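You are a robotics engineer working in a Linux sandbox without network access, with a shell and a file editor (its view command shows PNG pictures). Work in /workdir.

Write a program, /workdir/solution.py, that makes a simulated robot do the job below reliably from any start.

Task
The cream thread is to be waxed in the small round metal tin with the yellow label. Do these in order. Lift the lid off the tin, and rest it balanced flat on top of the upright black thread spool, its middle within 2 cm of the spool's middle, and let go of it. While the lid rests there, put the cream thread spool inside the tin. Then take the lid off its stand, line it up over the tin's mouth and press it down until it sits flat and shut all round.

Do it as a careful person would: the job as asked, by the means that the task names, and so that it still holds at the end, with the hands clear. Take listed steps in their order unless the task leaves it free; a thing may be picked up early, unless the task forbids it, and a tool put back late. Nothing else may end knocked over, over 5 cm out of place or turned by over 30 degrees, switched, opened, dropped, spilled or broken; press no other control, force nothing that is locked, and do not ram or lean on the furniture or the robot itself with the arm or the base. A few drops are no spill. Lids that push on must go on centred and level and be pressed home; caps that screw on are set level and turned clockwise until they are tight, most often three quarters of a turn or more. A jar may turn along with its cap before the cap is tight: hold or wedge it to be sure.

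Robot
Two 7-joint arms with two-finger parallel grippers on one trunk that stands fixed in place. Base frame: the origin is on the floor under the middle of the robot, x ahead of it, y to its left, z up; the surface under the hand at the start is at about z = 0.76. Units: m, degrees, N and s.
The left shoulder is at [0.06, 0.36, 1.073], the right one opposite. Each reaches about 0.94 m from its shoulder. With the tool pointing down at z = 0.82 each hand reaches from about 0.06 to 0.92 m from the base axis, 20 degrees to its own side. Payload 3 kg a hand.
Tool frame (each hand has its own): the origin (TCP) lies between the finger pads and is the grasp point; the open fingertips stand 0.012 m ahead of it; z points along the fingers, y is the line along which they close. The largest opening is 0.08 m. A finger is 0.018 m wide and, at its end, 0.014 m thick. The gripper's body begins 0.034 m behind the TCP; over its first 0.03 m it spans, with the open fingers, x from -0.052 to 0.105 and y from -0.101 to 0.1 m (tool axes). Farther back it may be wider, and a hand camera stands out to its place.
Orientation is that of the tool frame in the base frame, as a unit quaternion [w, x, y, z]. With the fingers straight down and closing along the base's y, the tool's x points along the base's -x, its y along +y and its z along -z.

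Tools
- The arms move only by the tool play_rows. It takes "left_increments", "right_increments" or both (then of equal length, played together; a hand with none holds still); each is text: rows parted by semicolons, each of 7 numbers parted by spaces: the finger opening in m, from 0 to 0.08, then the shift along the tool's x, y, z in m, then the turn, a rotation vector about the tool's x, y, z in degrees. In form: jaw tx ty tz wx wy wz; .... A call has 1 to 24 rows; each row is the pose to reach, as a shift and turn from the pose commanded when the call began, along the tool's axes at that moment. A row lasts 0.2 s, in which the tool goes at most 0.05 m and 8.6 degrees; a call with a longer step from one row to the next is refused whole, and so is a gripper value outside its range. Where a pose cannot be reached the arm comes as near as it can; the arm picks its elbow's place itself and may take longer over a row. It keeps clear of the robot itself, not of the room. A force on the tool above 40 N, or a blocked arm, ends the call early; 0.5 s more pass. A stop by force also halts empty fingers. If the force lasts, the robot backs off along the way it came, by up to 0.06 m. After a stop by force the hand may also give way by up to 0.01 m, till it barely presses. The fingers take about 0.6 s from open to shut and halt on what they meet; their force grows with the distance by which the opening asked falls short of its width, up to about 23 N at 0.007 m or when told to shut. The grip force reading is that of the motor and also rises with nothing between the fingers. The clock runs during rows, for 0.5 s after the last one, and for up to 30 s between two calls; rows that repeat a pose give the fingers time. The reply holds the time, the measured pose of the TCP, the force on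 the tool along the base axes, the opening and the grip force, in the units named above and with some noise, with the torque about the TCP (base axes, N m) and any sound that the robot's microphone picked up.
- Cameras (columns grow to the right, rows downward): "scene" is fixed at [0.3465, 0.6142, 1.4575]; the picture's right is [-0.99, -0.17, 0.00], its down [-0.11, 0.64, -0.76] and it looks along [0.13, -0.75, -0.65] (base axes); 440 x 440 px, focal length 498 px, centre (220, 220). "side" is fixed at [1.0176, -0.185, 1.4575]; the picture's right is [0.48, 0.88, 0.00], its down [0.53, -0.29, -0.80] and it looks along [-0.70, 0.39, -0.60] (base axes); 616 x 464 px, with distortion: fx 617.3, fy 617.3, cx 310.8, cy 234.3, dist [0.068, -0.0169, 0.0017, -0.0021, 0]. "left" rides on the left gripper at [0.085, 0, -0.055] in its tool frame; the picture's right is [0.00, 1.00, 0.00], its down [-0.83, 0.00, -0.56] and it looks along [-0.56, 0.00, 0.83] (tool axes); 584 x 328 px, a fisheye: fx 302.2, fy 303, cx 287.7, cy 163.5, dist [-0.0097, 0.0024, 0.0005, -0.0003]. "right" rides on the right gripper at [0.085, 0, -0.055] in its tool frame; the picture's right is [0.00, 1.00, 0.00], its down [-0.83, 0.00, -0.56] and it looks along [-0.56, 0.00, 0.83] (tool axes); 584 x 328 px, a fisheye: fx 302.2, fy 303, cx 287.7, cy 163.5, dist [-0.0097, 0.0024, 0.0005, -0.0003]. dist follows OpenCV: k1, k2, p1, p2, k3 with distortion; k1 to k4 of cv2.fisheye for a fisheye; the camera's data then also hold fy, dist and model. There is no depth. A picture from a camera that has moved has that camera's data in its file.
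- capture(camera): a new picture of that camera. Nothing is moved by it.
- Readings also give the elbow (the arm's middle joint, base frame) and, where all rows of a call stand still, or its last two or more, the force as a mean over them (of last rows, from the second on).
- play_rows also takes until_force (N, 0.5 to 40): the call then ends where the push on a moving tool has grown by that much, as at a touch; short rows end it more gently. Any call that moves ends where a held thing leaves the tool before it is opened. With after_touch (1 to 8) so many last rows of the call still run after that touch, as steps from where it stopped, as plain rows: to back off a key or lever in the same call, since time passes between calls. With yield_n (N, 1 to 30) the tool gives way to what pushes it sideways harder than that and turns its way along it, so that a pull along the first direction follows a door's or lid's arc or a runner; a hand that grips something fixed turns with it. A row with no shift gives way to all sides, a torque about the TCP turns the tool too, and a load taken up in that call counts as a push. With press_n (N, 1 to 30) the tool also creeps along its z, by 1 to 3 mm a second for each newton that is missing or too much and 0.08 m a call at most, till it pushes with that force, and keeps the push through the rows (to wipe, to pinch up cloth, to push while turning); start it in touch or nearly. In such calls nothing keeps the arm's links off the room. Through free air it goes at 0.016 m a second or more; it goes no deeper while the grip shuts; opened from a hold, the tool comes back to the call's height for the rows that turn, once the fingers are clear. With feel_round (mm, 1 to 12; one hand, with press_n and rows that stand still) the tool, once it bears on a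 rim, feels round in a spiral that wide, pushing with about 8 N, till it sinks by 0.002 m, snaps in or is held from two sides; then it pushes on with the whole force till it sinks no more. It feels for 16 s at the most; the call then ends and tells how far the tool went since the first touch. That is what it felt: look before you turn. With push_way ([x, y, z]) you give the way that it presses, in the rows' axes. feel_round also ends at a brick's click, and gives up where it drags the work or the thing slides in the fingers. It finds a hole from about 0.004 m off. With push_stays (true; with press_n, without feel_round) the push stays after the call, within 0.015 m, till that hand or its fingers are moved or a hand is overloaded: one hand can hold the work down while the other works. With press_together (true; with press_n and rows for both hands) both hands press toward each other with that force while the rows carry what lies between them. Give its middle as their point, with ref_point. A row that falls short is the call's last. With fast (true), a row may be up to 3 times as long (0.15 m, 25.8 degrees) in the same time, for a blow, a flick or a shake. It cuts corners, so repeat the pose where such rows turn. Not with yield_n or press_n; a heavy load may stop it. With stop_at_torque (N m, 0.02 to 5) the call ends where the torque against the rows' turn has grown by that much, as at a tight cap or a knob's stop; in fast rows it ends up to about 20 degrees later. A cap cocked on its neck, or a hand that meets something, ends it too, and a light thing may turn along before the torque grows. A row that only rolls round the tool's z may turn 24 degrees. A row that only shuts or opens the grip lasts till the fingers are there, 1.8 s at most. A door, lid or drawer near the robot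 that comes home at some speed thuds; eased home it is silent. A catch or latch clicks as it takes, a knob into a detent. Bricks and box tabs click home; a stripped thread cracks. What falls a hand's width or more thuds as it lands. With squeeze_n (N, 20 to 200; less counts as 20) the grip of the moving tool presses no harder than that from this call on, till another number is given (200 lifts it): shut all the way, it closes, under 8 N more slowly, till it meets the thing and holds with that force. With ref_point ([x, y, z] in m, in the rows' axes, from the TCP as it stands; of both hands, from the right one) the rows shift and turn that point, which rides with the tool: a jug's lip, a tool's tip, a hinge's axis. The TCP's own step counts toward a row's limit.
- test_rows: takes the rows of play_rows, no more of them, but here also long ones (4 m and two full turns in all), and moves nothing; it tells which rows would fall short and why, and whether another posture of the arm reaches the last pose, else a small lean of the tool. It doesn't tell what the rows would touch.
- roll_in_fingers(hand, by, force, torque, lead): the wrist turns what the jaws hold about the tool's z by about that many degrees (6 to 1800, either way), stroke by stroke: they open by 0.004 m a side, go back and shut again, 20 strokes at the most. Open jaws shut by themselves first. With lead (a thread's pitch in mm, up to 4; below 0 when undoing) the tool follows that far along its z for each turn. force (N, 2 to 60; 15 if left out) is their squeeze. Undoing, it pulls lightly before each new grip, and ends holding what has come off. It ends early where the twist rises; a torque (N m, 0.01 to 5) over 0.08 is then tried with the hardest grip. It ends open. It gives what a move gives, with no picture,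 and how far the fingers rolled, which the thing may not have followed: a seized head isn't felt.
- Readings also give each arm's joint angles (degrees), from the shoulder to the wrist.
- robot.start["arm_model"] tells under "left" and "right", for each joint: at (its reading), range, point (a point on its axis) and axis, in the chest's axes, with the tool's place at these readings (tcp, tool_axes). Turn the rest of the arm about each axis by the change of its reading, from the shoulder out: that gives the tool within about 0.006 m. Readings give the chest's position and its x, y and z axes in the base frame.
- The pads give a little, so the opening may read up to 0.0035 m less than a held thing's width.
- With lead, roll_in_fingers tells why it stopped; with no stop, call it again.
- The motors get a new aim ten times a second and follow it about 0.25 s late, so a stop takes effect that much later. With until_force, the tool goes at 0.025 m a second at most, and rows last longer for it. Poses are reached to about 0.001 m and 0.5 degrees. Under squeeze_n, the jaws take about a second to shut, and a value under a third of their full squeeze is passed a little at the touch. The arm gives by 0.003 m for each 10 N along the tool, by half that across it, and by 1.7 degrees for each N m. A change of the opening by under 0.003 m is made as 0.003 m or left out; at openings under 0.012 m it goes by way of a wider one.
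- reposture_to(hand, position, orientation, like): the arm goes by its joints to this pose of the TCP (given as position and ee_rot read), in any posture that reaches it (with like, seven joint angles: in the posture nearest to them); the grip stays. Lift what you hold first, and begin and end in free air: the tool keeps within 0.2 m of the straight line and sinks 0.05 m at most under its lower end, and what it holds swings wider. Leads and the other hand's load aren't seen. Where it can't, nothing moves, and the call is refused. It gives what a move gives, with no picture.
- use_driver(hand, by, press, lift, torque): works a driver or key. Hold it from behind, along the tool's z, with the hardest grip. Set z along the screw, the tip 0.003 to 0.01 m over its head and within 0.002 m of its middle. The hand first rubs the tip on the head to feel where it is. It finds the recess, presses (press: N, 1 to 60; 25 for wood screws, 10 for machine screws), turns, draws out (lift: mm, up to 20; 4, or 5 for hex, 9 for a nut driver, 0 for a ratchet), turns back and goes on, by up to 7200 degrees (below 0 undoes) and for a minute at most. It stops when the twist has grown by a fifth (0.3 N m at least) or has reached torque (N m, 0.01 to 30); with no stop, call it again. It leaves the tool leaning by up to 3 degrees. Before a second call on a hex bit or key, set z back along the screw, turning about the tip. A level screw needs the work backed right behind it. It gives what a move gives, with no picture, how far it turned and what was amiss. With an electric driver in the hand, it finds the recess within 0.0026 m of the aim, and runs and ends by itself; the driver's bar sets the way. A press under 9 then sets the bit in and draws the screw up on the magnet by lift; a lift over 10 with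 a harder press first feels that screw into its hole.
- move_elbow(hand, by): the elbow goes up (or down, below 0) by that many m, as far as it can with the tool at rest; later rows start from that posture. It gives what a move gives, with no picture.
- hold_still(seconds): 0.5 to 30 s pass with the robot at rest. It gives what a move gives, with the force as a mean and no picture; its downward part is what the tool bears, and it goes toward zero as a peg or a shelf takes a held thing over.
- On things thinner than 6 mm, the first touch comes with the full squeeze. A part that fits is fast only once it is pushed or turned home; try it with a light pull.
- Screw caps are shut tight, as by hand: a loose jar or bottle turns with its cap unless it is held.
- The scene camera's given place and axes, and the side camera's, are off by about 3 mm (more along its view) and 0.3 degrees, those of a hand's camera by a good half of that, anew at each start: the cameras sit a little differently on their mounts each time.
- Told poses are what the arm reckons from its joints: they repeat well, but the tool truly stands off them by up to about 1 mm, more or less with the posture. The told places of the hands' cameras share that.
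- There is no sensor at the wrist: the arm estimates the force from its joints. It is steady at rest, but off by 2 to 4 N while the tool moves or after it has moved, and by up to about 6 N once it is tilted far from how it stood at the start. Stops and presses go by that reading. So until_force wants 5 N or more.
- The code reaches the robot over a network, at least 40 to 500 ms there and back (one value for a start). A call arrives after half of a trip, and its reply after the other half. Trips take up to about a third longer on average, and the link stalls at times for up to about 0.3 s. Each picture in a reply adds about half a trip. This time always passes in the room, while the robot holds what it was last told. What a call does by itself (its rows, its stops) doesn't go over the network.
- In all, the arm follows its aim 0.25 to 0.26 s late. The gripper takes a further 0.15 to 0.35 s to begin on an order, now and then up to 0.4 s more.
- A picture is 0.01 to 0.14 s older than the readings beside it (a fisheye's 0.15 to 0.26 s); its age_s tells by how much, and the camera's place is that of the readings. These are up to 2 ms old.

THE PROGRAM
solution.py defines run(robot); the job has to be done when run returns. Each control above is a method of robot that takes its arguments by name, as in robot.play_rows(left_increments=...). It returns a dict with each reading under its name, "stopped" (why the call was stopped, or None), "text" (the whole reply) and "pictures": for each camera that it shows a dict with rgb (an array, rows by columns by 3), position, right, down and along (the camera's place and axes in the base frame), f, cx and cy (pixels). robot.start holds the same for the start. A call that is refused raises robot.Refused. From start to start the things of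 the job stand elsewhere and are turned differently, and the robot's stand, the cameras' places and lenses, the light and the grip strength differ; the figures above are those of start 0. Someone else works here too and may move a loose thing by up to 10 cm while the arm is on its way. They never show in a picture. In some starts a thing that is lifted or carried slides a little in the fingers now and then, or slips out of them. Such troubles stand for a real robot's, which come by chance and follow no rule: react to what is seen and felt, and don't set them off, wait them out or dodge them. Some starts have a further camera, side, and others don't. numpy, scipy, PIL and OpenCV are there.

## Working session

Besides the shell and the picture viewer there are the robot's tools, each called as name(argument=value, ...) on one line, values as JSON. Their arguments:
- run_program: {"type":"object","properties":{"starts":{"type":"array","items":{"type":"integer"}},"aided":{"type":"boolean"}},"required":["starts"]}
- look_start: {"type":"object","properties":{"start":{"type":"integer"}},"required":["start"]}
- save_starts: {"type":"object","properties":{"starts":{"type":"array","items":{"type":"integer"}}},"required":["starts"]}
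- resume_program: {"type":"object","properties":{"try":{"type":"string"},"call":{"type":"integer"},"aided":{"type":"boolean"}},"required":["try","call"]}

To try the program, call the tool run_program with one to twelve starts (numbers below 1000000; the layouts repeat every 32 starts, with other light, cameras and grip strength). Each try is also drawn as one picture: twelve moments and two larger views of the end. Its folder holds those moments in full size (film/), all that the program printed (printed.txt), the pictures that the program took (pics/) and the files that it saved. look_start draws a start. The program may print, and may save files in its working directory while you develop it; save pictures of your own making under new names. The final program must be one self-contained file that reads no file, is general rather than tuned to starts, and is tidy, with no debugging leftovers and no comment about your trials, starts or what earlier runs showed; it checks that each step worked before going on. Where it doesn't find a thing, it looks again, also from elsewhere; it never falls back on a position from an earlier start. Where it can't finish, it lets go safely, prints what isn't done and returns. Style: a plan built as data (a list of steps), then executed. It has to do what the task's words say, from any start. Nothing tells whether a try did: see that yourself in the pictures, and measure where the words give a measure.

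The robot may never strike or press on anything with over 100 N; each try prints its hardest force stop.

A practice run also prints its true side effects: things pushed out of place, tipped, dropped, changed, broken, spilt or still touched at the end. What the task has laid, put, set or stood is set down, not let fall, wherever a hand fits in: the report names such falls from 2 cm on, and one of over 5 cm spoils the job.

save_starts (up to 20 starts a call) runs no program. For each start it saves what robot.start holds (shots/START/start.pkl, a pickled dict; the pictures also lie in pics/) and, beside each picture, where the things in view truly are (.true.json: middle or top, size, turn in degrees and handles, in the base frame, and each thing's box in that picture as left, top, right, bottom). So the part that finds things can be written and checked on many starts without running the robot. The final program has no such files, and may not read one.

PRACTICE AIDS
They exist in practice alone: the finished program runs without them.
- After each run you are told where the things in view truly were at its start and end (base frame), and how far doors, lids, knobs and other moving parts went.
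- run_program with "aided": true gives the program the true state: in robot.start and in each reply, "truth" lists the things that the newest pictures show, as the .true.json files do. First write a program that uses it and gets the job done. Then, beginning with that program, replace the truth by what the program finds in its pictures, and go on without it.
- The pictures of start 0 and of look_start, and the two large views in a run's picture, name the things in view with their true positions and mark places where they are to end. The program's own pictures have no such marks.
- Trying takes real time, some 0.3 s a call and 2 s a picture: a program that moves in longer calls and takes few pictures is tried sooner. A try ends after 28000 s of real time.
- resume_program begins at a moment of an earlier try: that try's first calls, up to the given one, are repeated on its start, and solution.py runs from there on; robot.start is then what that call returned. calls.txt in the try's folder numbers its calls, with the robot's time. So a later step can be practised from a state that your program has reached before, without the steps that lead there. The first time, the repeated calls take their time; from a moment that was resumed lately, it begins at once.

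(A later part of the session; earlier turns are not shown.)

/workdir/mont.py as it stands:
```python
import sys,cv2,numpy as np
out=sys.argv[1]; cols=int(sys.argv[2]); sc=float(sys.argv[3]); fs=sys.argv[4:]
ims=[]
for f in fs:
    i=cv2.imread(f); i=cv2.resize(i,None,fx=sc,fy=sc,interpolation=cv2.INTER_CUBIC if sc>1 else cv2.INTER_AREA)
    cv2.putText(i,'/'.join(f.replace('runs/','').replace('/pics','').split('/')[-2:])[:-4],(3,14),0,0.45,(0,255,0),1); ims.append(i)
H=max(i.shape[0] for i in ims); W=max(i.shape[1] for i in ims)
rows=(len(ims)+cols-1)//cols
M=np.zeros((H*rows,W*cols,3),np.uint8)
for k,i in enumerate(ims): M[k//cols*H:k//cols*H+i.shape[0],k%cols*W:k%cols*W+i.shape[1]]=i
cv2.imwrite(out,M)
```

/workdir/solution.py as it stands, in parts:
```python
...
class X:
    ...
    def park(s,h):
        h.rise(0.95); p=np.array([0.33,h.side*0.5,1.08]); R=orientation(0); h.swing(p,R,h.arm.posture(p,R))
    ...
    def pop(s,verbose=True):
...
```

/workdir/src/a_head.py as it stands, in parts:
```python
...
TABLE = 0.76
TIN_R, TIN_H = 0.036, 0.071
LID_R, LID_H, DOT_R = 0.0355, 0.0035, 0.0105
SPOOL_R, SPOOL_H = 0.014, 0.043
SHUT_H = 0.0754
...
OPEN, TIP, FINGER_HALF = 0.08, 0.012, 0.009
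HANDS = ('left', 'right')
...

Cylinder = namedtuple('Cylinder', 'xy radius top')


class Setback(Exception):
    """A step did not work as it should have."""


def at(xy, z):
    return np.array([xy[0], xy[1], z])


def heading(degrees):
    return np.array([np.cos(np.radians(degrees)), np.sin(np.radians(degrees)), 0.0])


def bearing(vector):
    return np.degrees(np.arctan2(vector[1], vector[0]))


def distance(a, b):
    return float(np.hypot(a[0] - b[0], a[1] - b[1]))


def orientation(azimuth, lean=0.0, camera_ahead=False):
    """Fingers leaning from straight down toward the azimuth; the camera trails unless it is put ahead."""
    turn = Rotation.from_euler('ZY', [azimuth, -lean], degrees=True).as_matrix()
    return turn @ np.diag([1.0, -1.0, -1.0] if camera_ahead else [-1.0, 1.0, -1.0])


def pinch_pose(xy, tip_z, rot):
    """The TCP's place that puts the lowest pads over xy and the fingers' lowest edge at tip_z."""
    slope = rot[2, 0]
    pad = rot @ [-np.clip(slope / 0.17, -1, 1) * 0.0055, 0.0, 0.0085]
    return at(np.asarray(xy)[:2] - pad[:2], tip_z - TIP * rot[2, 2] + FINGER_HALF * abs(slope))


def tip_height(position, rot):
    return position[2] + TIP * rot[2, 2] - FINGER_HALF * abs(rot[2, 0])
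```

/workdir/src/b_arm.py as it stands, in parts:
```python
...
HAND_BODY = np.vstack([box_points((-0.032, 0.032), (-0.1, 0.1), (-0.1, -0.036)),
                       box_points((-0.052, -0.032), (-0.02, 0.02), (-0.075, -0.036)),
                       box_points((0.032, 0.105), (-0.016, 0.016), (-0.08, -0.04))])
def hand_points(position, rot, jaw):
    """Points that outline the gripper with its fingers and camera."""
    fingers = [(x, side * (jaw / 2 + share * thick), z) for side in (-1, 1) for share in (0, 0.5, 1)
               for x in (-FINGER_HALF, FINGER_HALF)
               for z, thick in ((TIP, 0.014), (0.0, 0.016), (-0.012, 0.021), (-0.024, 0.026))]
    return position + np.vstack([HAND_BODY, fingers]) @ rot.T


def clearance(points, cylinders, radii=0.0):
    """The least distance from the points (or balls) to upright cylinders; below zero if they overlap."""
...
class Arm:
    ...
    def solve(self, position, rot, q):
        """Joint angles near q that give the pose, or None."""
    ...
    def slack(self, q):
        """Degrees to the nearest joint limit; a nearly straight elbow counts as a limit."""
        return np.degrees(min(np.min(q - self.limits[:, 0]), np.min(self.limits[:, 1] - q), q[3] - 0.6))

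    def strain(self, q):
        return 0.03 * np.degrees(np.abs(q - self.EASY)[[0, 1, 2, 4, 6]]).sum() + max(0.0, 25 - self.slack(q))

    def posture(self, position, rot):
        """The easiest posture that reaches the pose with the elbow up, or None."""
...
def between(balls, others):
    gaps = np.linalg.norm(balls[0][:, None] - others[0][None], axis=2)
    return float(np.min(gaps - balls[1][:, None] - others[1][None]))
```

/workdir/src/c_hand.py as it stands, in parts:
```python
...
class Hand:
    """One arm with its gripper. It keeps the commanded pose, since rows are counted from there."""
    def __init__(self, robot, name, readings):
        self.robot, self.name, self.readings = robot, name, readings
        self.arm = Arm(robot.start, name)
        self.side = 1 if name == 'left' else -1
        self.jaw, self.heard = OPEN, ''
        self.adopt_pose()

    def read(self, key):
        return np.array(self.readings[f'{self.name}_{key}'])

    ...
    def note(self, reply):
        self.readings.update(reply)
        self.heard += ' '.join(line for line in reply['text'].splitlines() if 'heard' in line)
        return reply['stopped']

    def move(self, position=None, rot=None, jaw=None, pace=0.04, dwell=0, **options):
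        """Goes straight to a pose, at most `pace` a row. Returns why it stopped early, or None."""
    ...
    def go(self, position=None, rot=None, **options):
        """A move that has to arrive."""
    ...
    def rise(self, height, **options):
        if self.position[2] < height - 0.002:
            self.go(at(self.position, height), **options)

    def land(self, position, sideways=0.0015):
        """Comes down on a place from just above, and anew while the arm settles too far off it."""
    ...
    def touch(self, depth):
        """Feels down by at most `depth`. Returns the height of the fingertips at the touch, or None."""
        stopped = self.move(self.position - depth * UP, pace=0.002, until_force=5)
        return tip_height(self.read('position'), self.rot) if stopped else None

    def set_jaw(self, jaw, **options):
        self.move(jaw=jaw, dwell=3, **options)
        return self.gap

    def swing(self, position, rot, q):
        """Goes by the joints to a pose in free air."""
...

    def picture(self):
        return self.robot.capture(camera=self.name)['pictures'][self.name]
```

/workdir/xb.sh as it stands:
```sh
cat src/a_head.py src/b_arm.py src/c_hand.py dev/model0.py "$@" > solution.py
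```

View /tmp/m.png

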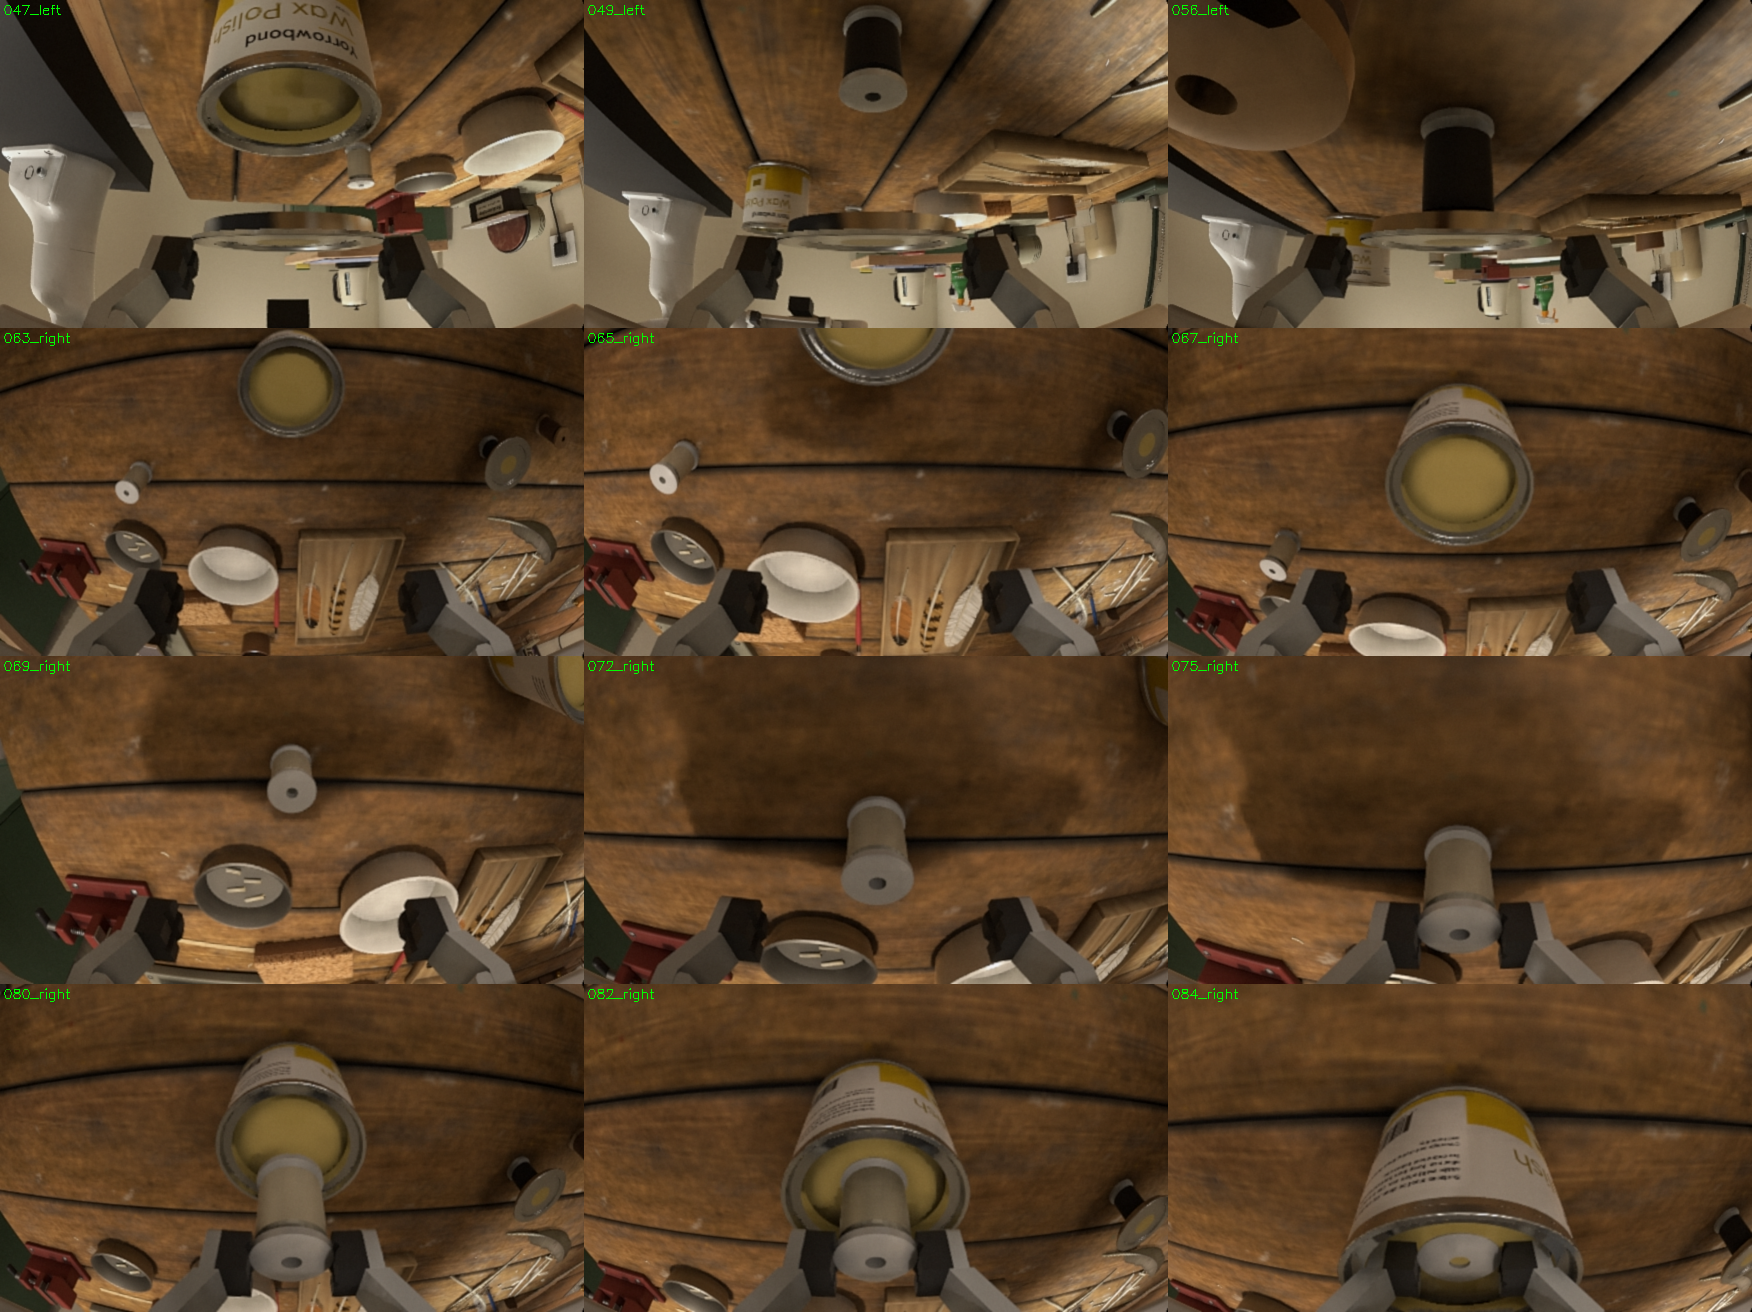

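```bash
cd /workdir && python - <<'E'
s=open('src/c_hand.py').read()
s=s.replace("""        self.jaw, self.heard = OPEN, ''
""","""        self.jaw, self.heard, self.parked = OPEN, '', False
        self.taken_at = None            # where the thing in the fingers came from
        self.way_out = np.zeros(3)      # the shift that frees the fingers from a tight place
        self.mount = None               # correction of the camera's place, once it is measured
""")
s=s.replace("""        self.readings.update(reply)
""","""        self.readings.update(reply)
        self.parked = False
""")
s=s.replace("""    def picture(self):
        return self.robot.capture(camera=self.name)['pictures'][self.name]
""","""    def park(self):
        if not self.parked:
            self.rise(TRAVEL_Z)
            position, rot = PARKED * [1, self.side, 1], orientation(0)
            self.swing(position, rot, self.arm.posture(position, rot))
            self.parked = True

    def travel(self, position, rot, q):
        \"\"\"Goes to a pose in free air with a posture like q, by way of the parking place if it must.\"\"\"
        self.rise(TRAVEL_Z)
        near = self.arm.solve(position, rot, q)
        q = q if near is None else near
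        try:
            self.swing(position, rot, q)
        except Setback:
            self.park()
            self.swing(position, rot, q)
        self.go(position, rot)

    def let_go(self):
        \"\"\"Puts back what the fingers carry, opens them and draws them out.\"\"\"
        if self.taken_at is not None and self.gap > 0.015:
            if distance(self.position, self.taken_at) > 0.01:
                self.move(at(self.position, max(self.position[2], self.taken_at[2] + 0.09)))
                self.move(at(self.taken_at, self.position[2]))
            self.touch(max(0.0, self.position[2] - self.taken_at[2]))
        self.taken_at = None
        if self.jaw == 0:
            self.set_jaw(min(OPEN, self.gap + 0.012) if self.gap > 0.015 else 0.03)
        if self.way_out.any():
            self.move(self.position + self.way_out, pace=0.02)
            self.way_out = np.zeros(3)

    def picture(self):
        return self.robot.capture(camera=self.name)['pictures'][self.name]
""")
open('src/c_hand.py','w').write(s)
s=open('src/a_head.py').read()
s=s.replace("""UP = np""","""CAMERA = np.array([0.085, 0.0, -0.055])
TRAVEL_Z = 0.95
PARKED = np.array([0.33, 0.5, 1.08])
UP = np""")
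s=s.replace('''    """A step did not work as it should have."""
''','''    """A step did not work as it should have; `back_to` names an earlier step that has to be done again."""

    def __init__(self, message, back_to=None):
        super().__init__(message)
        self.back_to = back_to
''')
s=s.replace("""def tip_height""","""def look_pose(target, rot, height, angle):
    \"\"\"The TCP's place at this height from which the camera sees the target `angle` degrees off the fingers.\"\"\"
    ray = rot @ [-np.sin(np.radians(angle)), 0.0, np.cos(np.radians(angle))]
    offset = rot @ CAMERA
    return target - ray * (height + offset[2] - target[2]) / -ray[2] - offset


def tip_height""")
s=s.replace("Cylinder = namedtuple('Cylinder', 'xy radius top')\n","""Cylinder = namedtuple('Cylinder', 'xy radius top')
Stop = namedtuple('Stop', 'xy tip_z jaw ignoring')
Stance = namedtuple('Stance', 'cost rot q')
POLE = Cylinder(np.zeros(2), 0.035, 2.0)
""")
open('src/a_head.py','w').write(s)
E
cat > src/e_job.py <<'E'

# ---------------------------------------------------------------- the job

class Job:
    """What is known of the things, and the steps that work on them."""

    def __init__(self, robot):
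        readings = dict(robot.start)
        self.hands = [Hand(robot, name, readings) for name in HANDS]
        self.places = {}        # the middle of each thing's top, by name
        self.table = TABLE
        self.gauge = None       # the hand and orientation that felt the shut lid, and the height felt
        self.lid_fast = True
        self.loaded = False

    # ------------------------------------------------------------ looking

    def observe(self, hand):
        """Takes a picture with the hand's camera and notes the things in it. Returns their names."""
        seen = find_things(View(hand.picture(), hand), self.table)
        self.places.update(seen)
        return set(seen)

    def search(self, *names):
        """Sweeps the bench with the hand cameras until the named things have been seen."""
        for stations in SWEEPS:
            for hand in self.hands:
                for x, y, z, azimuth in stations:
                    if all(name in self.places for name in names):
                        return
                    position, rot = np.array([x, hand.side * y, z]), orientation(hand.side * azimuth, -12)
                    q = hand.arm.posture(position, rot)
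                    if q is not None:
                        self.take_turn(hand).travel(position, rot, q)
                        self.observe(hand)
        missing = [name for name in names if name not in self.places]
        if missing:
            raise Setback(f'not found: {", ".join(missing)}')

    def sight(self, hand, name, within=0.02):
        """Where the thing is now, from one picture; it is a setback if it is not about where it was."""
        before = self.places.pop(name)
        if name not in self.observe(hand):
            raise Setback(f'the {name} is no longer where it was')
        if np.linalg.norm(self.places[name] - before) > within:
            raise Setback(f'the {name} has moved')
        return self.places[name]

    def lid_is_on(self, name):
        lid, stand = self.places['lid'], self.places[name]
        return distance(lid, stand) < (TIN_R if name == 'tin' else SPOOL_R) and abs(lid[2] - stand[2] - 0.004) < 0.012

    # ------------------------------------------------------------ choosing how to reach

    def obstacles(self, ignoring=()):
        radii = {'tin': TIN_R, 'lid': LID_R}
        return [Cylinder(place[:2], radii.get(name, SPOOL_R), place[2])
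                for name, place in self.places.items() if name not in ignoring]

    def carry_height(self, rot):
        """The TCP's height at which the whole hand passes over the tin."""
        return self.table + SHUT_H + 0.014 - hand_points(np.zeros(3), rot, OPEN)[:, 2].min()

    def stance(self, hand, lean, stop, before):
        """The best orientation for a grip at this stop; it follows on from the stance before, if there is one."""
        options, obstacles = [], self.obstacles(stop.ignoring)
        for azimuth in range(-165, 181, 15):
            rot = orientation(azimuth, lean)
            position = pinch_pose(stop.xy, stop.tip_z, rot)
            points = hand_points(position, rot, stop.jaw)
            room = min(clearance(points, obstacles), points[:len(HAND_BODY), 2].min() - self.table)
            turn = 0 if before is None else np.degrees(Rotation.from_matrix(before.rot.T @ rot).magnitude())
            if room > 0.003 and turn < 100:
                options.append((1500 * max(0.0, 0.015 - room) + 0.08 * abs(azimuth) + 0.03 * turn, position, rot))
        for cost, position, rot in sorted(options, key=lambda option: option[0]):
            q = hand.arm.posture(position, rot) if before is None else hand.arm.solve(position, rot, before.q)
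            if q is None or hand.arm.slack(q) < 8:
                continue
            over = look_pose(at(stop.xy, stop.tip_z), rot, stop.tip_z + 0.08, 22)
            if all(hand.arm.solve(place, rot, q) is not None for place in (over, at(position, TRAVEL_Z))):
                return Stance(cost + hand.arm.strain(q), rot, q)
        return None

    def reach(self, *stops):
        """The hand and its stance at each stop, with one lean for all so that a carried thing stays level."""
        options = []
        for lean, hand in itertools.product((0, 14, 25, 34), self.hands):
            if any(cost < lean for cost, _, _ in options):
                break
            stances = []
            for stop in stops:
                stances.append(self.stance(hand, lean, stop, stances[-1] if stances else None))
                if stances[-1] is None:
                    break
            else:
                cost = np.mean([stance.cost for stance in stances]) + lean + 4 * (hand.mount is None)
                options.append((cost, hand, stances))
        if not options:
            raise Setback('neither hand can reach there')
        return min(options, key=lambda option: option[0])[1:]

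    def take_turn(self, hand):
        """Parks the other hand, so that this one has the bench to itself."""
        for other in self.hands:
            if other is not hand:
                other.park()
        return hand

    def approach(self, hand, stance, name, jaw):
        """Comes over a thing, looking from high up and again from close by. Returns its place."""
        hand.jaw = jaw
        self.take_turn(hand).travel(at(self.places[name], TRAVEL_Z), stance.rot, stance.q)
        place = self.sight(hand, name, 0.03)
        hand.go(look_pose(place, stance.rot, max(self.carry_height(stance.rot), place[2] + 0.06), 38))
        return self.sight(hand, name)

    # ------------------------------------------------------------ the lid

    def lid_stop(self, name):
        """Where the fingertips are when they hold the lid on the tin or on the black spool."""
        depth = {'tin': SHUT_H - 0.0038, 'black': SPOOL_H + LID_H - 0.007}[name]
        return Stop(self.places[name][:2], self.table + depth, OPEN, ('lid', name))

    def gauge_tin(self):
        """Feels the height of the shut lid: the measure for all grips, and for the lid when it is back."""
        self.search('lid', 'tin', 'black', 'cream')
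        hand, stances = self.reach(self.lid_stop('tin'), self.lid_stop('black'))
        self.approach(hand, stances[0], 'lid', 0.0)
        height = self.feel_lid(hand, 0.012)
        self.table = height - SHUT_H
        self.gauge = hand, stances[0], height
        self.calibrate(hand, height)

    def feel_lid(self, hand, margin):
        expected = self.table + SHUT_H
        hand.go(pinch_pose(self.places['lid'], expected + margin + 0.003, hand.rot))
        height = hand.touch(2 * margin + 0.003)
        hand.go(hand.position + 0.02 * UP)
        if height is None:
            del self.places['lid']
            raise Setback('the fingers did not meet the lid')
        return height

    def calibrate(self, hand, height):
        """Measures how the camera sits on the hand, from several views of the lid's yellow spot."""
        rot, spot, views = hand.rot, at(self.places['lid'], height), []
        hand.set_jaw(OPEN)
        for roll, above, angle in ((0, 0.03, 50), (-40, 0.06, 40), (-40, 0.11, 22), (40, 0.11, 22), (40, 0.04, 46)):
            turned = rot @ Rotation.from_euler('z', roll, degrees=True).as_matrix()
            position = look_pose(spot, turned, self.carry_height(turned) + above - 0.02, angle)
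            q = hand.arm.solve(position, turned, hand.joints)
            if q is not None and hand.arm.slack(q) > 3:
                hand.go(position, turned)
                views.append(View(hand.picture(), hand))
        hand.go(at(spot, hand.position[2]), rot)
        hand.mount = fit_mount(views, spot)

    def hold_plan(self):
        """Which hand holds the tin from which side, while the other pinches the lid from the opposite side."""
        tin, options = self.places['tin'], []
        obstacles = self.obstacles(('tin', 'lid'))
        for (holder, puller), azimuth in itertools.product((self.hands, self.hands[::-1]), range(-135, 136, 15)):
            toward = heading(azimuth)
            hold_rot, pull_rot = orientation(azimuth, 63, camera_ahead=True), orientation(azimuth + 180, 42)
            hold = at(tin - 0.008 * toward, self.table + 0.061)
            pull = pinch_pose(tin, self.table + TIN_H, pull_rot)
            room = min(clearance(hand_points(*pose, OPEN), obstacles) for pose in
                       ((hold, hold_rot), (hold - 0.025 * toward, hold_rot), (hold - 0.05 * toward, hold_rot),
                        (pull, pull_rot)))
            postures = [holder.arm.posture(hold, hold_rot), puller.arm.posture(pull, pull_rot)] if room > 0.003 else []
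            if not postures or any(q is None for q in postures):
                continue
            balls = [hand.arm.balls(q) for hand, q in zip((holder, puller), postures)]
            space = min(between(*balls), *(clearance(centres, [POLE], radii) for centres, radii in balls))
            if space > 0.02:
                cost = (holder.arm.strain(postures[0]) + puller.arm.strain(postures[1]) + 200 * max(0.0, 0.08 - space)
                        + 1500 * max(0.0, 0.012 - room) + 30 * max(0.0, 0.2 - toward[0]))
                options.append((cost, holder, puller, toward, Stance(0, hold_rot, postures[0]),
                                Stance(0, pull_rot, postures[1])))
        if not options:
            raise Setback('there is no room to hold the tin')
        return min(options, key=lambda option: option[0])[1:]

    def loosen_lid(self):
        """One hand holds the tin down while the other pulls the lid out of its seat and leaves it lying on it."""
        self.search('lid', 'tin')
        holder, puller, toward, holding, pulling = self.hold_plan()
        tin = self.places['lid']
        hold = at(tin - 0.008 * toward, self.table + 0.061)
        holder.jaw = puller.jaw = OPEN
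        self.take_turn(holder).travel(at(hold - 0.05 * toward, TRAVEL_Z + 0.01), holding.rot, holding.q)
        self.sight(holder, 'lid')
        holder.go(hold - 0.05 * toward + 0.05 * UP)
        self.sight(holder, 'lid', 0.012)
        holder.go(hold - 0.045 * toward, until_force=10)
        self.sight(holder, 'lid', 0.012)
        holder.way_out = -0.05 * toward
        holder.go(hold, pace=0.005, until_force=10)
        if not 0.068 < holder.set_jaw(0.0, squeeze_n=200) < 0.075:
            raise Setback('the tin is not in the grip')

        over = pinch_pose(tin, self.table + SHUT_H + 0.008, pulling.rot)
        puller.travel(at(over + 0.09 * toward, TRAVEL_Z + 0.01), pulling.rot, pulling.q)
        puller.way_out = 0.07 * toward + 0.07 * UP
        puller.go(over + 0.015 * (toward + UP), jaw=0.045)
        puller.go(over)
        top = puller.touch(0.014)
        if top is None:
            raise Setback('the fingers did not meet the lid')
        puller.go(puller.position + 0.005 * UP)
        puller.set_jaw(OPEN)
        puller.land(pinch_pose(tin, top - 0.0038, pulling.rot))
        puller.heard = ''
        puller.set_jaw(0.0, squeeze_n=200)
        puller.move(puller.position + 0.007 * UP, pace=0.0015, dwell=2)
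        popped = 'pop' in puller.heard
        if puller.gap > 0.06:
            puller.move(puller.position - 0.003 * UP)
        puller.set_jaw(OPEN)
        puller.go(puller.position + 0.012 * UP)
        for hand in (puller, holder):
            hand.let_go()
            hand.park()
        if not popped:
            raise Setback('the lid did not come loose')
        self.lid_fast = False

    def take_lid(self, target):
        """Grips the lid where it lies and lifts it. Returns the hand and its stance for the target."""
        self.search('lid', 'tin', 'black')
        stand = next((name for name in ('tin', 'black') if self.lid_is_on(name)), None)
        if stand:
            stop = self.lid_stop(stand)._replace(xy=self.places['lid'][:2])
        else:
            stop = Stop(self.places['lid'][:2], max(self.table, self.places['lid'][2] - 0.007), OPEN, ('lid',))
        hand, (taking, laying) = self.reach(stop, self.lid_stop(target))
        lid = self.approach(hand, taking, 'lid', OPEN)
        hand.go(pinch_pose(lid, hand.position[2] - TIP, hand.rot))
        hand.way_out = 0.05 * UP
        hand.go(pinch_pose(lid, stop.tip_z + 0.012, hand.rot))
        tip_z = stop.tip_z
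        if not stand and stop.tip_z < self.table + 0.005:
            tip_z = (hand.touch(0.018) or tip_z) + 0.0003
        hand.land(pinch_pose(lid, tip_z, hand.rot))
        gap = hand.set_jaw(0.0, squeeze_n=20)
        if gap > 0.0703 and stand == 'tin':
            hand.set_jaw(OPEN)
            hand.land(pinch_pose(lid, tip_z + 0.001, hand.rot))
            gap = hand.set_jaw(0.0)
        if not 0.066 < gap < 0.0706:
            raise Setback('the lid is not in the grip')
        hand.taken_at, hand.way_out = hand.position, np.zeros(3)
        del self.places['lid']
        self.carry(hand, at(hand.position, self.carry_height(hand.rot)))
        return hand, laying

    def carry(self, hand, position, rot=None, **options):
        width = hand.gap
        stopped = hand.move(position, rot, **options)
        if hand.gap < width - 0.003:
            raise Setback('what the fingers carried has slipped out')
        if stopped:
            raise Setback(f'the carry was stopped: {stopped}')

    def lid_offset(self, hand):
        """From the TCP to the middle of the lid's top, as seen in the fingers."""
        if 'lid' not in self.places or np.linalg.norm(self.places['lid'] - hand.read('position')) > 0.025:
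            raise Setback('the lid does not show in the fingers')
        return self.places.pop('lid') - hand.read('position')

    def rest_lid(self):
        """Lays the lid flat on the black spool."""
        hand, laying = self.take_lid('black')
        self.carry(hand, look_pose(self.places['black'], laying.rot, self.carry_height(laying.rot), 24), laying.rot)
        spool = self.sight(hand, 'black', 0.03)
        rest = spool + LID_H * UP - self.lid_offset(hand)
        self.carry(hand, at(rest, hand.position[2]))
        self.carry(hand, rest + 0.008 * UP)
        if hand.touch(0.014) is None or hand.gap < 0.066:
            raise Setback('the lid did not come down on the black spool')
        hand.taken_at, hand.way_out = None, 0.03 * UP
        hand.go(hand.position + 0.001 * UP)
        hand.let_go()
        self.places['lid'] = spool + LID_H * UP
        hand.go(look_pose(self.places['lid'], hand.rot, self.carry_height(hand.rot) + 0.02, 38))
        self.sight(hand, 'lid', 0.009)

    def load_tin(self):
        """Stands the cream spool in the open tin."""
        self.search('cream', 'tin', 'lid', 'black')
        tin_top = self.table + TIN_H
        taking = Stop(self.places['cream'][:2], self.places['cream'][2] - 0.01, 0.052, ('cream',))
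        hand, (taking, lowering) = self.reach(taking, Stop(self.places['tin'][:2], tin_top - 0.02, 0.03, ('tin',)))
        spool = self.approach(hand, taking, 'cream', 0.052)
        hand.go(pinch_pose(spool, hand.position[2] - TIP, hand.rot))
        hand.way_out = 0.05 * UP
        hand.go(pinch_pose(spool, spool[2] + 0.008, hand.rot))
        hand.go(pinch_pose(spool, spool[2] - 0.01, hand.rot), pace=0.005, until_force=8)
        if not 0.022 < hand.set_jaw(0.0, squeeze_n=20) < 0.03:
            raise Setback('the cream spool is not in the grip')
        hand.taken_at, hand.way_out = hand.position, np.zeros(3)
        height = hand.position[2] + TIN_H + 0.015
        del self.places['cream']
        self.carry(hand, at(hand.position, height))
        self.carry(hand, look_pose(self.places['tin'], lowering.rot, height, 27), lowering.rot)
        tin = self.sight(hand, 'tin', 0.03)
        self.places.pop('cream', None)
        inside = pinch_pose(tin, tin_top - 0.0195, hand.rot)
        self.carry(hand, at(inside, height))
        self.carry(hand, inside + 0.02 * UP, pace=0.02)
        hand.move(inside, pace=0.004, until_force=6)
        if tip_height(hand.position, hand.rot) > tin_top - 0.012:
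            raise Setback('the cream spool does not go into the tin')
        hand.taken_at = None
        hand.set_jaw(hand.gap + 0.005)
        hand.go(at(inside, height), pace=0.02)
        self.loaded = True
        if hand.set_jaw(0.0) > 0.005:
            raise Setback('the cream spool has stayed in the fingers')

    def lay_lid(self):
        """Lays the lid on the tin's mouth, centred and without pressing it."""
        hand, laying = self.take_lid('tin')
        height = self.carry_height(laying.rot) + 0.02
        self.carry(hand, look_pose(self.places['tin'], laying.rot, height, 28), laying.rot)
        tin = self.sight(hand, 'tin', 0.03)
        rest = at(tin, self.table + SHUT_H + 0.002) - self.lid_offset(hand)
        rest[2] = max(rest[2], pinch_pose(tin, self.table + TIN_H + 0.001, hand.rot)[2])
        self.carry(hand, at(rest, height))
        hand.land(rest, sideways=0.0007)
        if hand.gap < 0.066:
            raise Setback('what the fingers carried has slipped out')
        hand.taken_at, hand.way_out = None, 0.02 * UP
        hand.let_go()
        self.places['lid'] = at(tin, self.table + SHUT_H)
        hand.go(look_pose(self.places['lid'], hand.rot, height, 38))
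        if distance(self.sight(hand, 'lid'), tin) > 0.0022:
            raise Setback('the lid lies off centre')

    def press_lid(self):
        """Drives the lid home with one firm push in its middle, and feels that it sits as low as it did."""
        self.search('lid', 'tin')
        hand, stance, shut = self.gauge
        lid = self.approach(hand, stance, 'lid', 0.0)
        hand.go(pinch_pose(lid, shut + 0.012, hand.rot), dwell=2)
        hand.heard = ''
        hand.move(pinch_pose(lid, shut - 0.006, hand.rot), pace=0.009, dwell=3)
        hand.go(at(hand.position, hand.position[2] + 0.018))
        self.lid_fast = 'snap' in hand.heard
        if not self.lid_fast:
            raise Setback('the lid did not snap shut', back_to='lay the lid on the tin')
        if self.feel_lid(hand, 0.004) > shut + 0.0006:
            raise Setback('the lid has caught without going home', back_to='lay the lid on the tin')

    def clear_hands(self):
        for hand in sorted(self.hands, key=lambda hand: -hand.position[2]):
            hand.let_go()
            hand.park()


Step = namedtuple('Step', 'name action')

PLAN = [
    Step('find and gauge the tin', Job.gauge_tin),
    Step('pull the lid loose', Job.loosen_lid),
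    Step('rest the lid on the black spool', Job.rest_lid),
    Step('put the cream spool in the tin', Job.load_tin),
    Step('lay the lid on the tin', Job.lay_lid),
    Step('press the lid shut', Job.press_lid),
    Step('take the hands away', Job.clear_hands),
]
TRIES = 4


def run(robot):
    job = Job(robot)
    names = [step.name for step in PLAN]
    setbacks, index = dict.fromkeys(names, 0), 0
    while index < len(PLAN):
        step = PLAN[index]
        try:
            step.action(job)
            print(f'done: {step.name}')
            index += 1
        except Setback as setback:
            print(f'{step.name}: {setback}')
            for hand in sorted(job.hands, key=lambda hand: -hand.position[2]):
                hand.let_go()
            setbacks[step.name] += 1
            if setbacks[step.name] >= TRIES:
                print('not done: ' + '; '.join(names[index:]))
                job.clear_hands()
                return
            index = names.index(setback.back_to or step.name)
E
cat > dev/stub.py <<'E'
SWEEPS=[[(0.32,0.18,1.0,0),(0.52,0.18,1.0,0),(0.70,0.18,1.0,0)]]
class View:
    def __init__(s,pic,hand): s.truth=pic['truth']; s.hand=hand
def fit_mount(views,spot): return np.zeros(6)
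def find_things(view,table):
    out={}
    for k,t in view.truth.items():
        if t.get('box') and t['box'][0]>0 and t['box'][2]<584 and t['box'][3]<328 and (t['box'][1]>0 or t['box'][3]>60): out[k]=at(t['centre'],t['centre'][2]+t['size'][2]/2)
    for k in out:
        if k=='tin': out[k][2]=table+TIN_H
        elif k!='lid' and abs(out[k][2]-0.803)<0.003: out[k][2]=table+SPOOL_H
    return out
E
cat > dev/logger.py <<'E'

import json,sys as _sys
LOG=open('log.txt','w'); REC=open('rec.jsonl','w'); IDS={}
def print(*a): LOG.write(' '.join(str(v) for v in a)+'\n'); LOG.flush()
np.set_printoptions(precision=4,suppress=True,linewidth=200)
def _ident(truth):
    out={}; sp=[t for t in truth if t['name']=='thread spool']
    if not IDS:
        IDS.update(zip(('black','cream'),sp))
    for t in truth:
        if t['name']=='lid': out['lid']=t
        if t['name']=='small wax polish tin': out['tin']=t
    rest=[]
    for t in sp:
        k=[k for k in IDS if k not in out and np.linalg.norm(np.array(IDS[k]['centre'])-t['centre'])<0.006]
        if k: out[k[0]]=IDS[k[0]]=t
        else: rest.append(t)
    for t in rest:
        if 'brown' not in IDS and t['yaw']==-90: out['brown']=IDS['brown']=t; continue
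        k=[k for k in ('cream','black') if k not in out]
        if k:
            k=min(k,key=lambda k:abs((IDS[k]['yaw']-t['yaw']+180)%360-180)*0.002+np.linalg.norm(np.array(IDS[k]['centre'])-t['centre'])); out[k]=IDS[k]=t
    return out
def _picture(self):
    if not IDS and self.robot.start.get('truth'): _ident(self.robot.start['truth'])
    r=self.robot.capture(camera=self.name); p=r['pictures'][self.name]
    p['truth']=_ident(r['truth']) if r.get('truth') else {}
    f=_sys._getframe(1); tags=[]
    while f and f.f_code.co_name!='run': tags.append(f.f_code.co_name); f=f.f_back
    REC.write(json.dumps(dict(hand=self.name,cam=[float(v) for v in p['position']],tags=tags,t=self.readings['clock'],gap=self.gap,jaw=self.jaw,pos=self.read('position').tolist(),rot=self.rot.tolist(),mount=None if self.mount is None else list(self.mount),carry=self.taken_at is not None,
        truth={k:{a:t.get(a) for a in ('centre','tilt','yaw','box','foot_top_z')} for k,t in p['truth'].items()}))+'\n'); REC.flush()
    return p
Hand.picture=_picture
def _wrap(cls,name,show):
    f=getattr(cls,name)
    def g(self,*a,**k):
        r=f(self,*a,**k); print('   ',name,show(self,a,r)); return r
    setattr(cls,name,g)
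def _azl(R): return (round(bearing(-R[:,0])),round(np.degrees(np.arccos(min(1,-R[2,2])))))
_wrap(Job,'reach',lambda s,a,r:(r[0].name,[(_azl(x.rot),round(x.cost)) for x in r[1]],'t=%.0f'%r[0].readings['clock']))
_wrap(Job,'hold_plan',lambda s,a,r:(r[0].name,round(bearing(r[2]))))
_wrap(Hand,'touch',lambda s,a,r:r and round(r,4))
_wrap(Hand,'set_jaw',lambda s,a,r:(a,r,s.heard))
_wrap(Job,'lid_offset',lambda s,a,r:r)
E
cat > dbuild.sh <<'E'
cat src/a_head.py src/b_arm.py src/c_hand.py ${1:-src/d_see.py} src/e_job.py dev/logger.py $2 > solution.py
E
cat > lg.sh <<'E'
n=${1:-$(ls -d runs/* | tail -1 | sed 's/runs\///;s/_.*//')}; for d in runs/${n}_*; do echo "== $d"; grep -vE "${2:-^    }" $d/log.txt | sed 's/^done: .*/./' | tr '\n' ' ' | sed 's/  */ /g'; echo; tail -3 $d/printed.txt; done
E
sh dbuild.sh dev/stub.py; python -c "exec(open('solution.py').read())"; rm -f log.txt rec.jsonl
```

```text
(no output)
```

run_program(starts=[3,19], aided=true)

```text
start 3: the program ran to its end; ended at 94 s after 81 calls; force stops 0; side effects: none; picture: runs/022_start3/film.png
truly, at the start (base frame, m): small wax polish tin middle [0.373, -0.031, 0.795], turned 86.0 degrees; lid middle [0.373, -0.031, 0.833], turned 86.0 degrees; thread spool middle [0.489, 0.133, 0.781], turned -133.0 degrees; thread spool middle [0.468, -0.15, 0.781], turned 6.0 degrees; barred wing feather middle [0.669, 0.286, 0.764], turned -21.0 degrees; speckled pheasant feather middle [0.691, 0.297, 0.763], turned -11.0 degrees; tan downy feather middle [0.696, 0.312, 0.764], turned -12.0 degrees; grey goose feather middle [0.727, 0.311, 0.762], turned 39.0 degrees; white goose feather middle [0.68, 0.104, 0.77], turned -1.0 degrees; small pointed feather middle [0.758, 0.279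, 0.761], turned -127.0 degrees; small mottled feather middle [0.74, 0.302, 0.76], turned 26.0 degrees; grey down feather middle [0.747, 0.322, 0.764], turned -51.0 degrees; small rust feather middle [0.759, 0.299, 0.76], turned -41.0 degrees; vice jaw middle [0.62, -0.368, 0.815], slid to 0.0 (shut 0.0, open 0.012); short quill rail middle [0.707, 0.38, 0.762], turned -92.0 degrees; barred tail feather middle [0.684, 0.063, 0.77], turned 0.0 degrees
truly, at the end (base frame, m): small wax polish tin middle [0.373, -0.031, 0.795], turned 86.0 degrees; lid middle [0.373, -0.031, 0.833], turned 86.0 degrees; thread spool middle [0.489, 0.133, 0.781], turned -133.0 degrees; thread spool middle [0.468, -0.15, 0.781], turned 6.0 degrees; thread spool middle [0.39, 0.3, 0.781], turned -90.0 degrees; vice screw middle [0.62, -0.447, 0.812], turned to 0.0 degrees (shut 0.0, open 1440.0); vice jaw middle [0.62, -0.368, 0.815], slid to 0.0 (shut 0.0, open 0.012); dark grey feather middle [0.583, 0.39, 0.763], turned 65.0 degrees; thick quill rail middle [0.631, 0.435, 0.762], turned -112.0 degrees
truly, parts that move: vice jaw slides from 0 (shut) to 12 (open) mm: 0 at the start, 0 to 0 on the way, 0 at the end; vice screw turns from 0 (shut) to 1440 (open) degrees: 0 at the start, 0 to 0 on the way, 0 at the end; sanding disc turns from 0 (shut) to 360 (open) degrees: 0 at the start, 0 to 0 on the way, 0 at the end

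start 19: the program ran to its end; ended at 95 s after 81 calls; force stops 0; side effects: none; picture: runs/022_start19/film.png
truly, at the start (base frame, m): small wax polish tin middle [0.704, -0.08, 0.795], turned 155.0 degrees; lid middle [0.704, -0.08, 0.833], turned 155.0 degrees; thread spool middle [0.847, 0.085, 0.781], turned 163.0 degrees; thread spool middle [0.823, -0.131, 0.781], turned -143.0 degrees; thread spool middle [0.79, 0.25, 0.781], turned -90.0 degrees
truly, at the end (base frame, m): small wax polish tin middle [0.704, -0.08, 0.795], turned 155.0 degrees; lid middle [0.704, -0.08, 0.833], turned 155.0 degrees; thread spool middle [0.847, 0.085, 0.781], turned 163.0 degrees; thread spool middle [0.823, -0.131, 0.781], turned -143.0 degrees
truly, parts that move: vice jaw slides from 0 (shut) to 12 (open) mm: 0 at the start, 0 to 0 on the way, 0 at the end
```

```bash
cd /workdir && sh lg.sh "" xxxx
```

```text
== runs/022_start19
find and gauge the tin: not found: lid, tin, black, cream find and gauge the tin: not found: lid, tin, black, cream find and gauge the tin: not found: lid, tin, black, cream find and gauge the tin: not found: lid, tin, black, cream not done: find and gauge the tin; pull the lid loose; rest the lid on the black spool; put the cream spool in the tin; lay the lid on the tin; press the lid shut; take the hands away 
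== runs/022_start3
find and gauge the tin: not found: lid, tin, black, cream find and gauge the tin: not found: lid, tin, black, cream find and gauge the tin: not found: lid, tin, black, cream find and gauge the tin: not found: lid, tin, black, cream not done: find and gauge the tin; pull the lid loose; rest the lid on the black spool; put the cream spool in the tin; lay the lid on the tin; press the lid shut; take the hands away 
```

```bash
cd /workdir && head -2 runs/022_start3/rec.jsonl | cut -c1-900; python mont.py /tmp/m.png 3 1.0 $(ls runs/022_start3/pics/*.png | sed -n 5,10p) $(ls runs/022_start19/pics/*.png | sed -n 5,10p)
```

```text
{"hand": "left", "cam": [0.2488, 0.18, 1.0718], "tags": ["observe", "search", "gauge_tin"], "t": 4.7, "gap": 0.08, "jaw": 0.08, "pos": [0.3199, 0.1799, 1.0003], "rot": [[-0.9781476007338054, 1.412187516428929e-19, -0.2079116908177593], [4.638535105649114e-19, 0.9999999999999999, 2.3828172821290563e-19], [0.2079116908177593, 3.166645519922879e-19, -0.9781476007338055]], "mount": null, "carry": false, "truth": {"tin": {"centre": [0.373, -0.031, 0.795], "tilt": 0, "yaw": 86.0, "box": null, "foot_top_z": [0.76, 0.831]}, "lid": {"centre": [0.373, -0.031, 0.833], "tilt": 0, "yaw": 86.0, "box": null, "foot_top_z": [0.832, 0.835]}, "black": {"centre": [0.489, 0.133, 0.781], "tilt": 0, "yaw": -133.0, "box": null, "foot_top_z": [0.76, 0.803]}, "cream": {"centre": [0.468, -0.15, 0.781], "tilt": 0, "yaw": 6.0, "box": null, "foot_top_z": [0.76, 0.803]}, "brown": {"centre": [0.39, 0.3, 0.781], "tilt":
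{"hand": "left", "cam": [0.4488, 0.1803, 1.0713], "tags": ["observe", "search", "gauge_tin"], "t": 7.3, "gap": 0.08, "jaw": 0.08, "pos": [0.5201, 0.1799, 0.9997], "rot": [[-0.9781476007338059, 6.330550071049706e-19, -0.2079116908177594], [1.0386225666583501e-18, 1.0000000000000002, -9.814509815412644e-20], [0.20791169081775937, -4.822960155029562e-19, -0.9781476007338058]], "mount": null, "carry": false, "truth": {"tin": {"centre": [0.373, -0.031, 0.795], "tilt": 0, "yaw": 86.0, "box": null, "foot_top_z": [0.76, 0.831]}, "lid": {"centre": [0.373, -0.031, 0.833], "tilt": 0, "yaw": 86.0, "box": null, "foot_top_z": [0.832, 0.835]}, "black": {"centre": [0.489, 0.133, 0.781], "tilt": 0, "yaw": -133.0, "box": null, "foot_top_z": [0.76, 0.803]}, "cream": {"centre": [0.468, -0.15, 0.781], "tilt": 0, "yaw": 6.0, "box": null, "foot_top_z": [0.76, 0.803]}, "brown": {"centre": [0.39, 0.3, 0.781], "t
```

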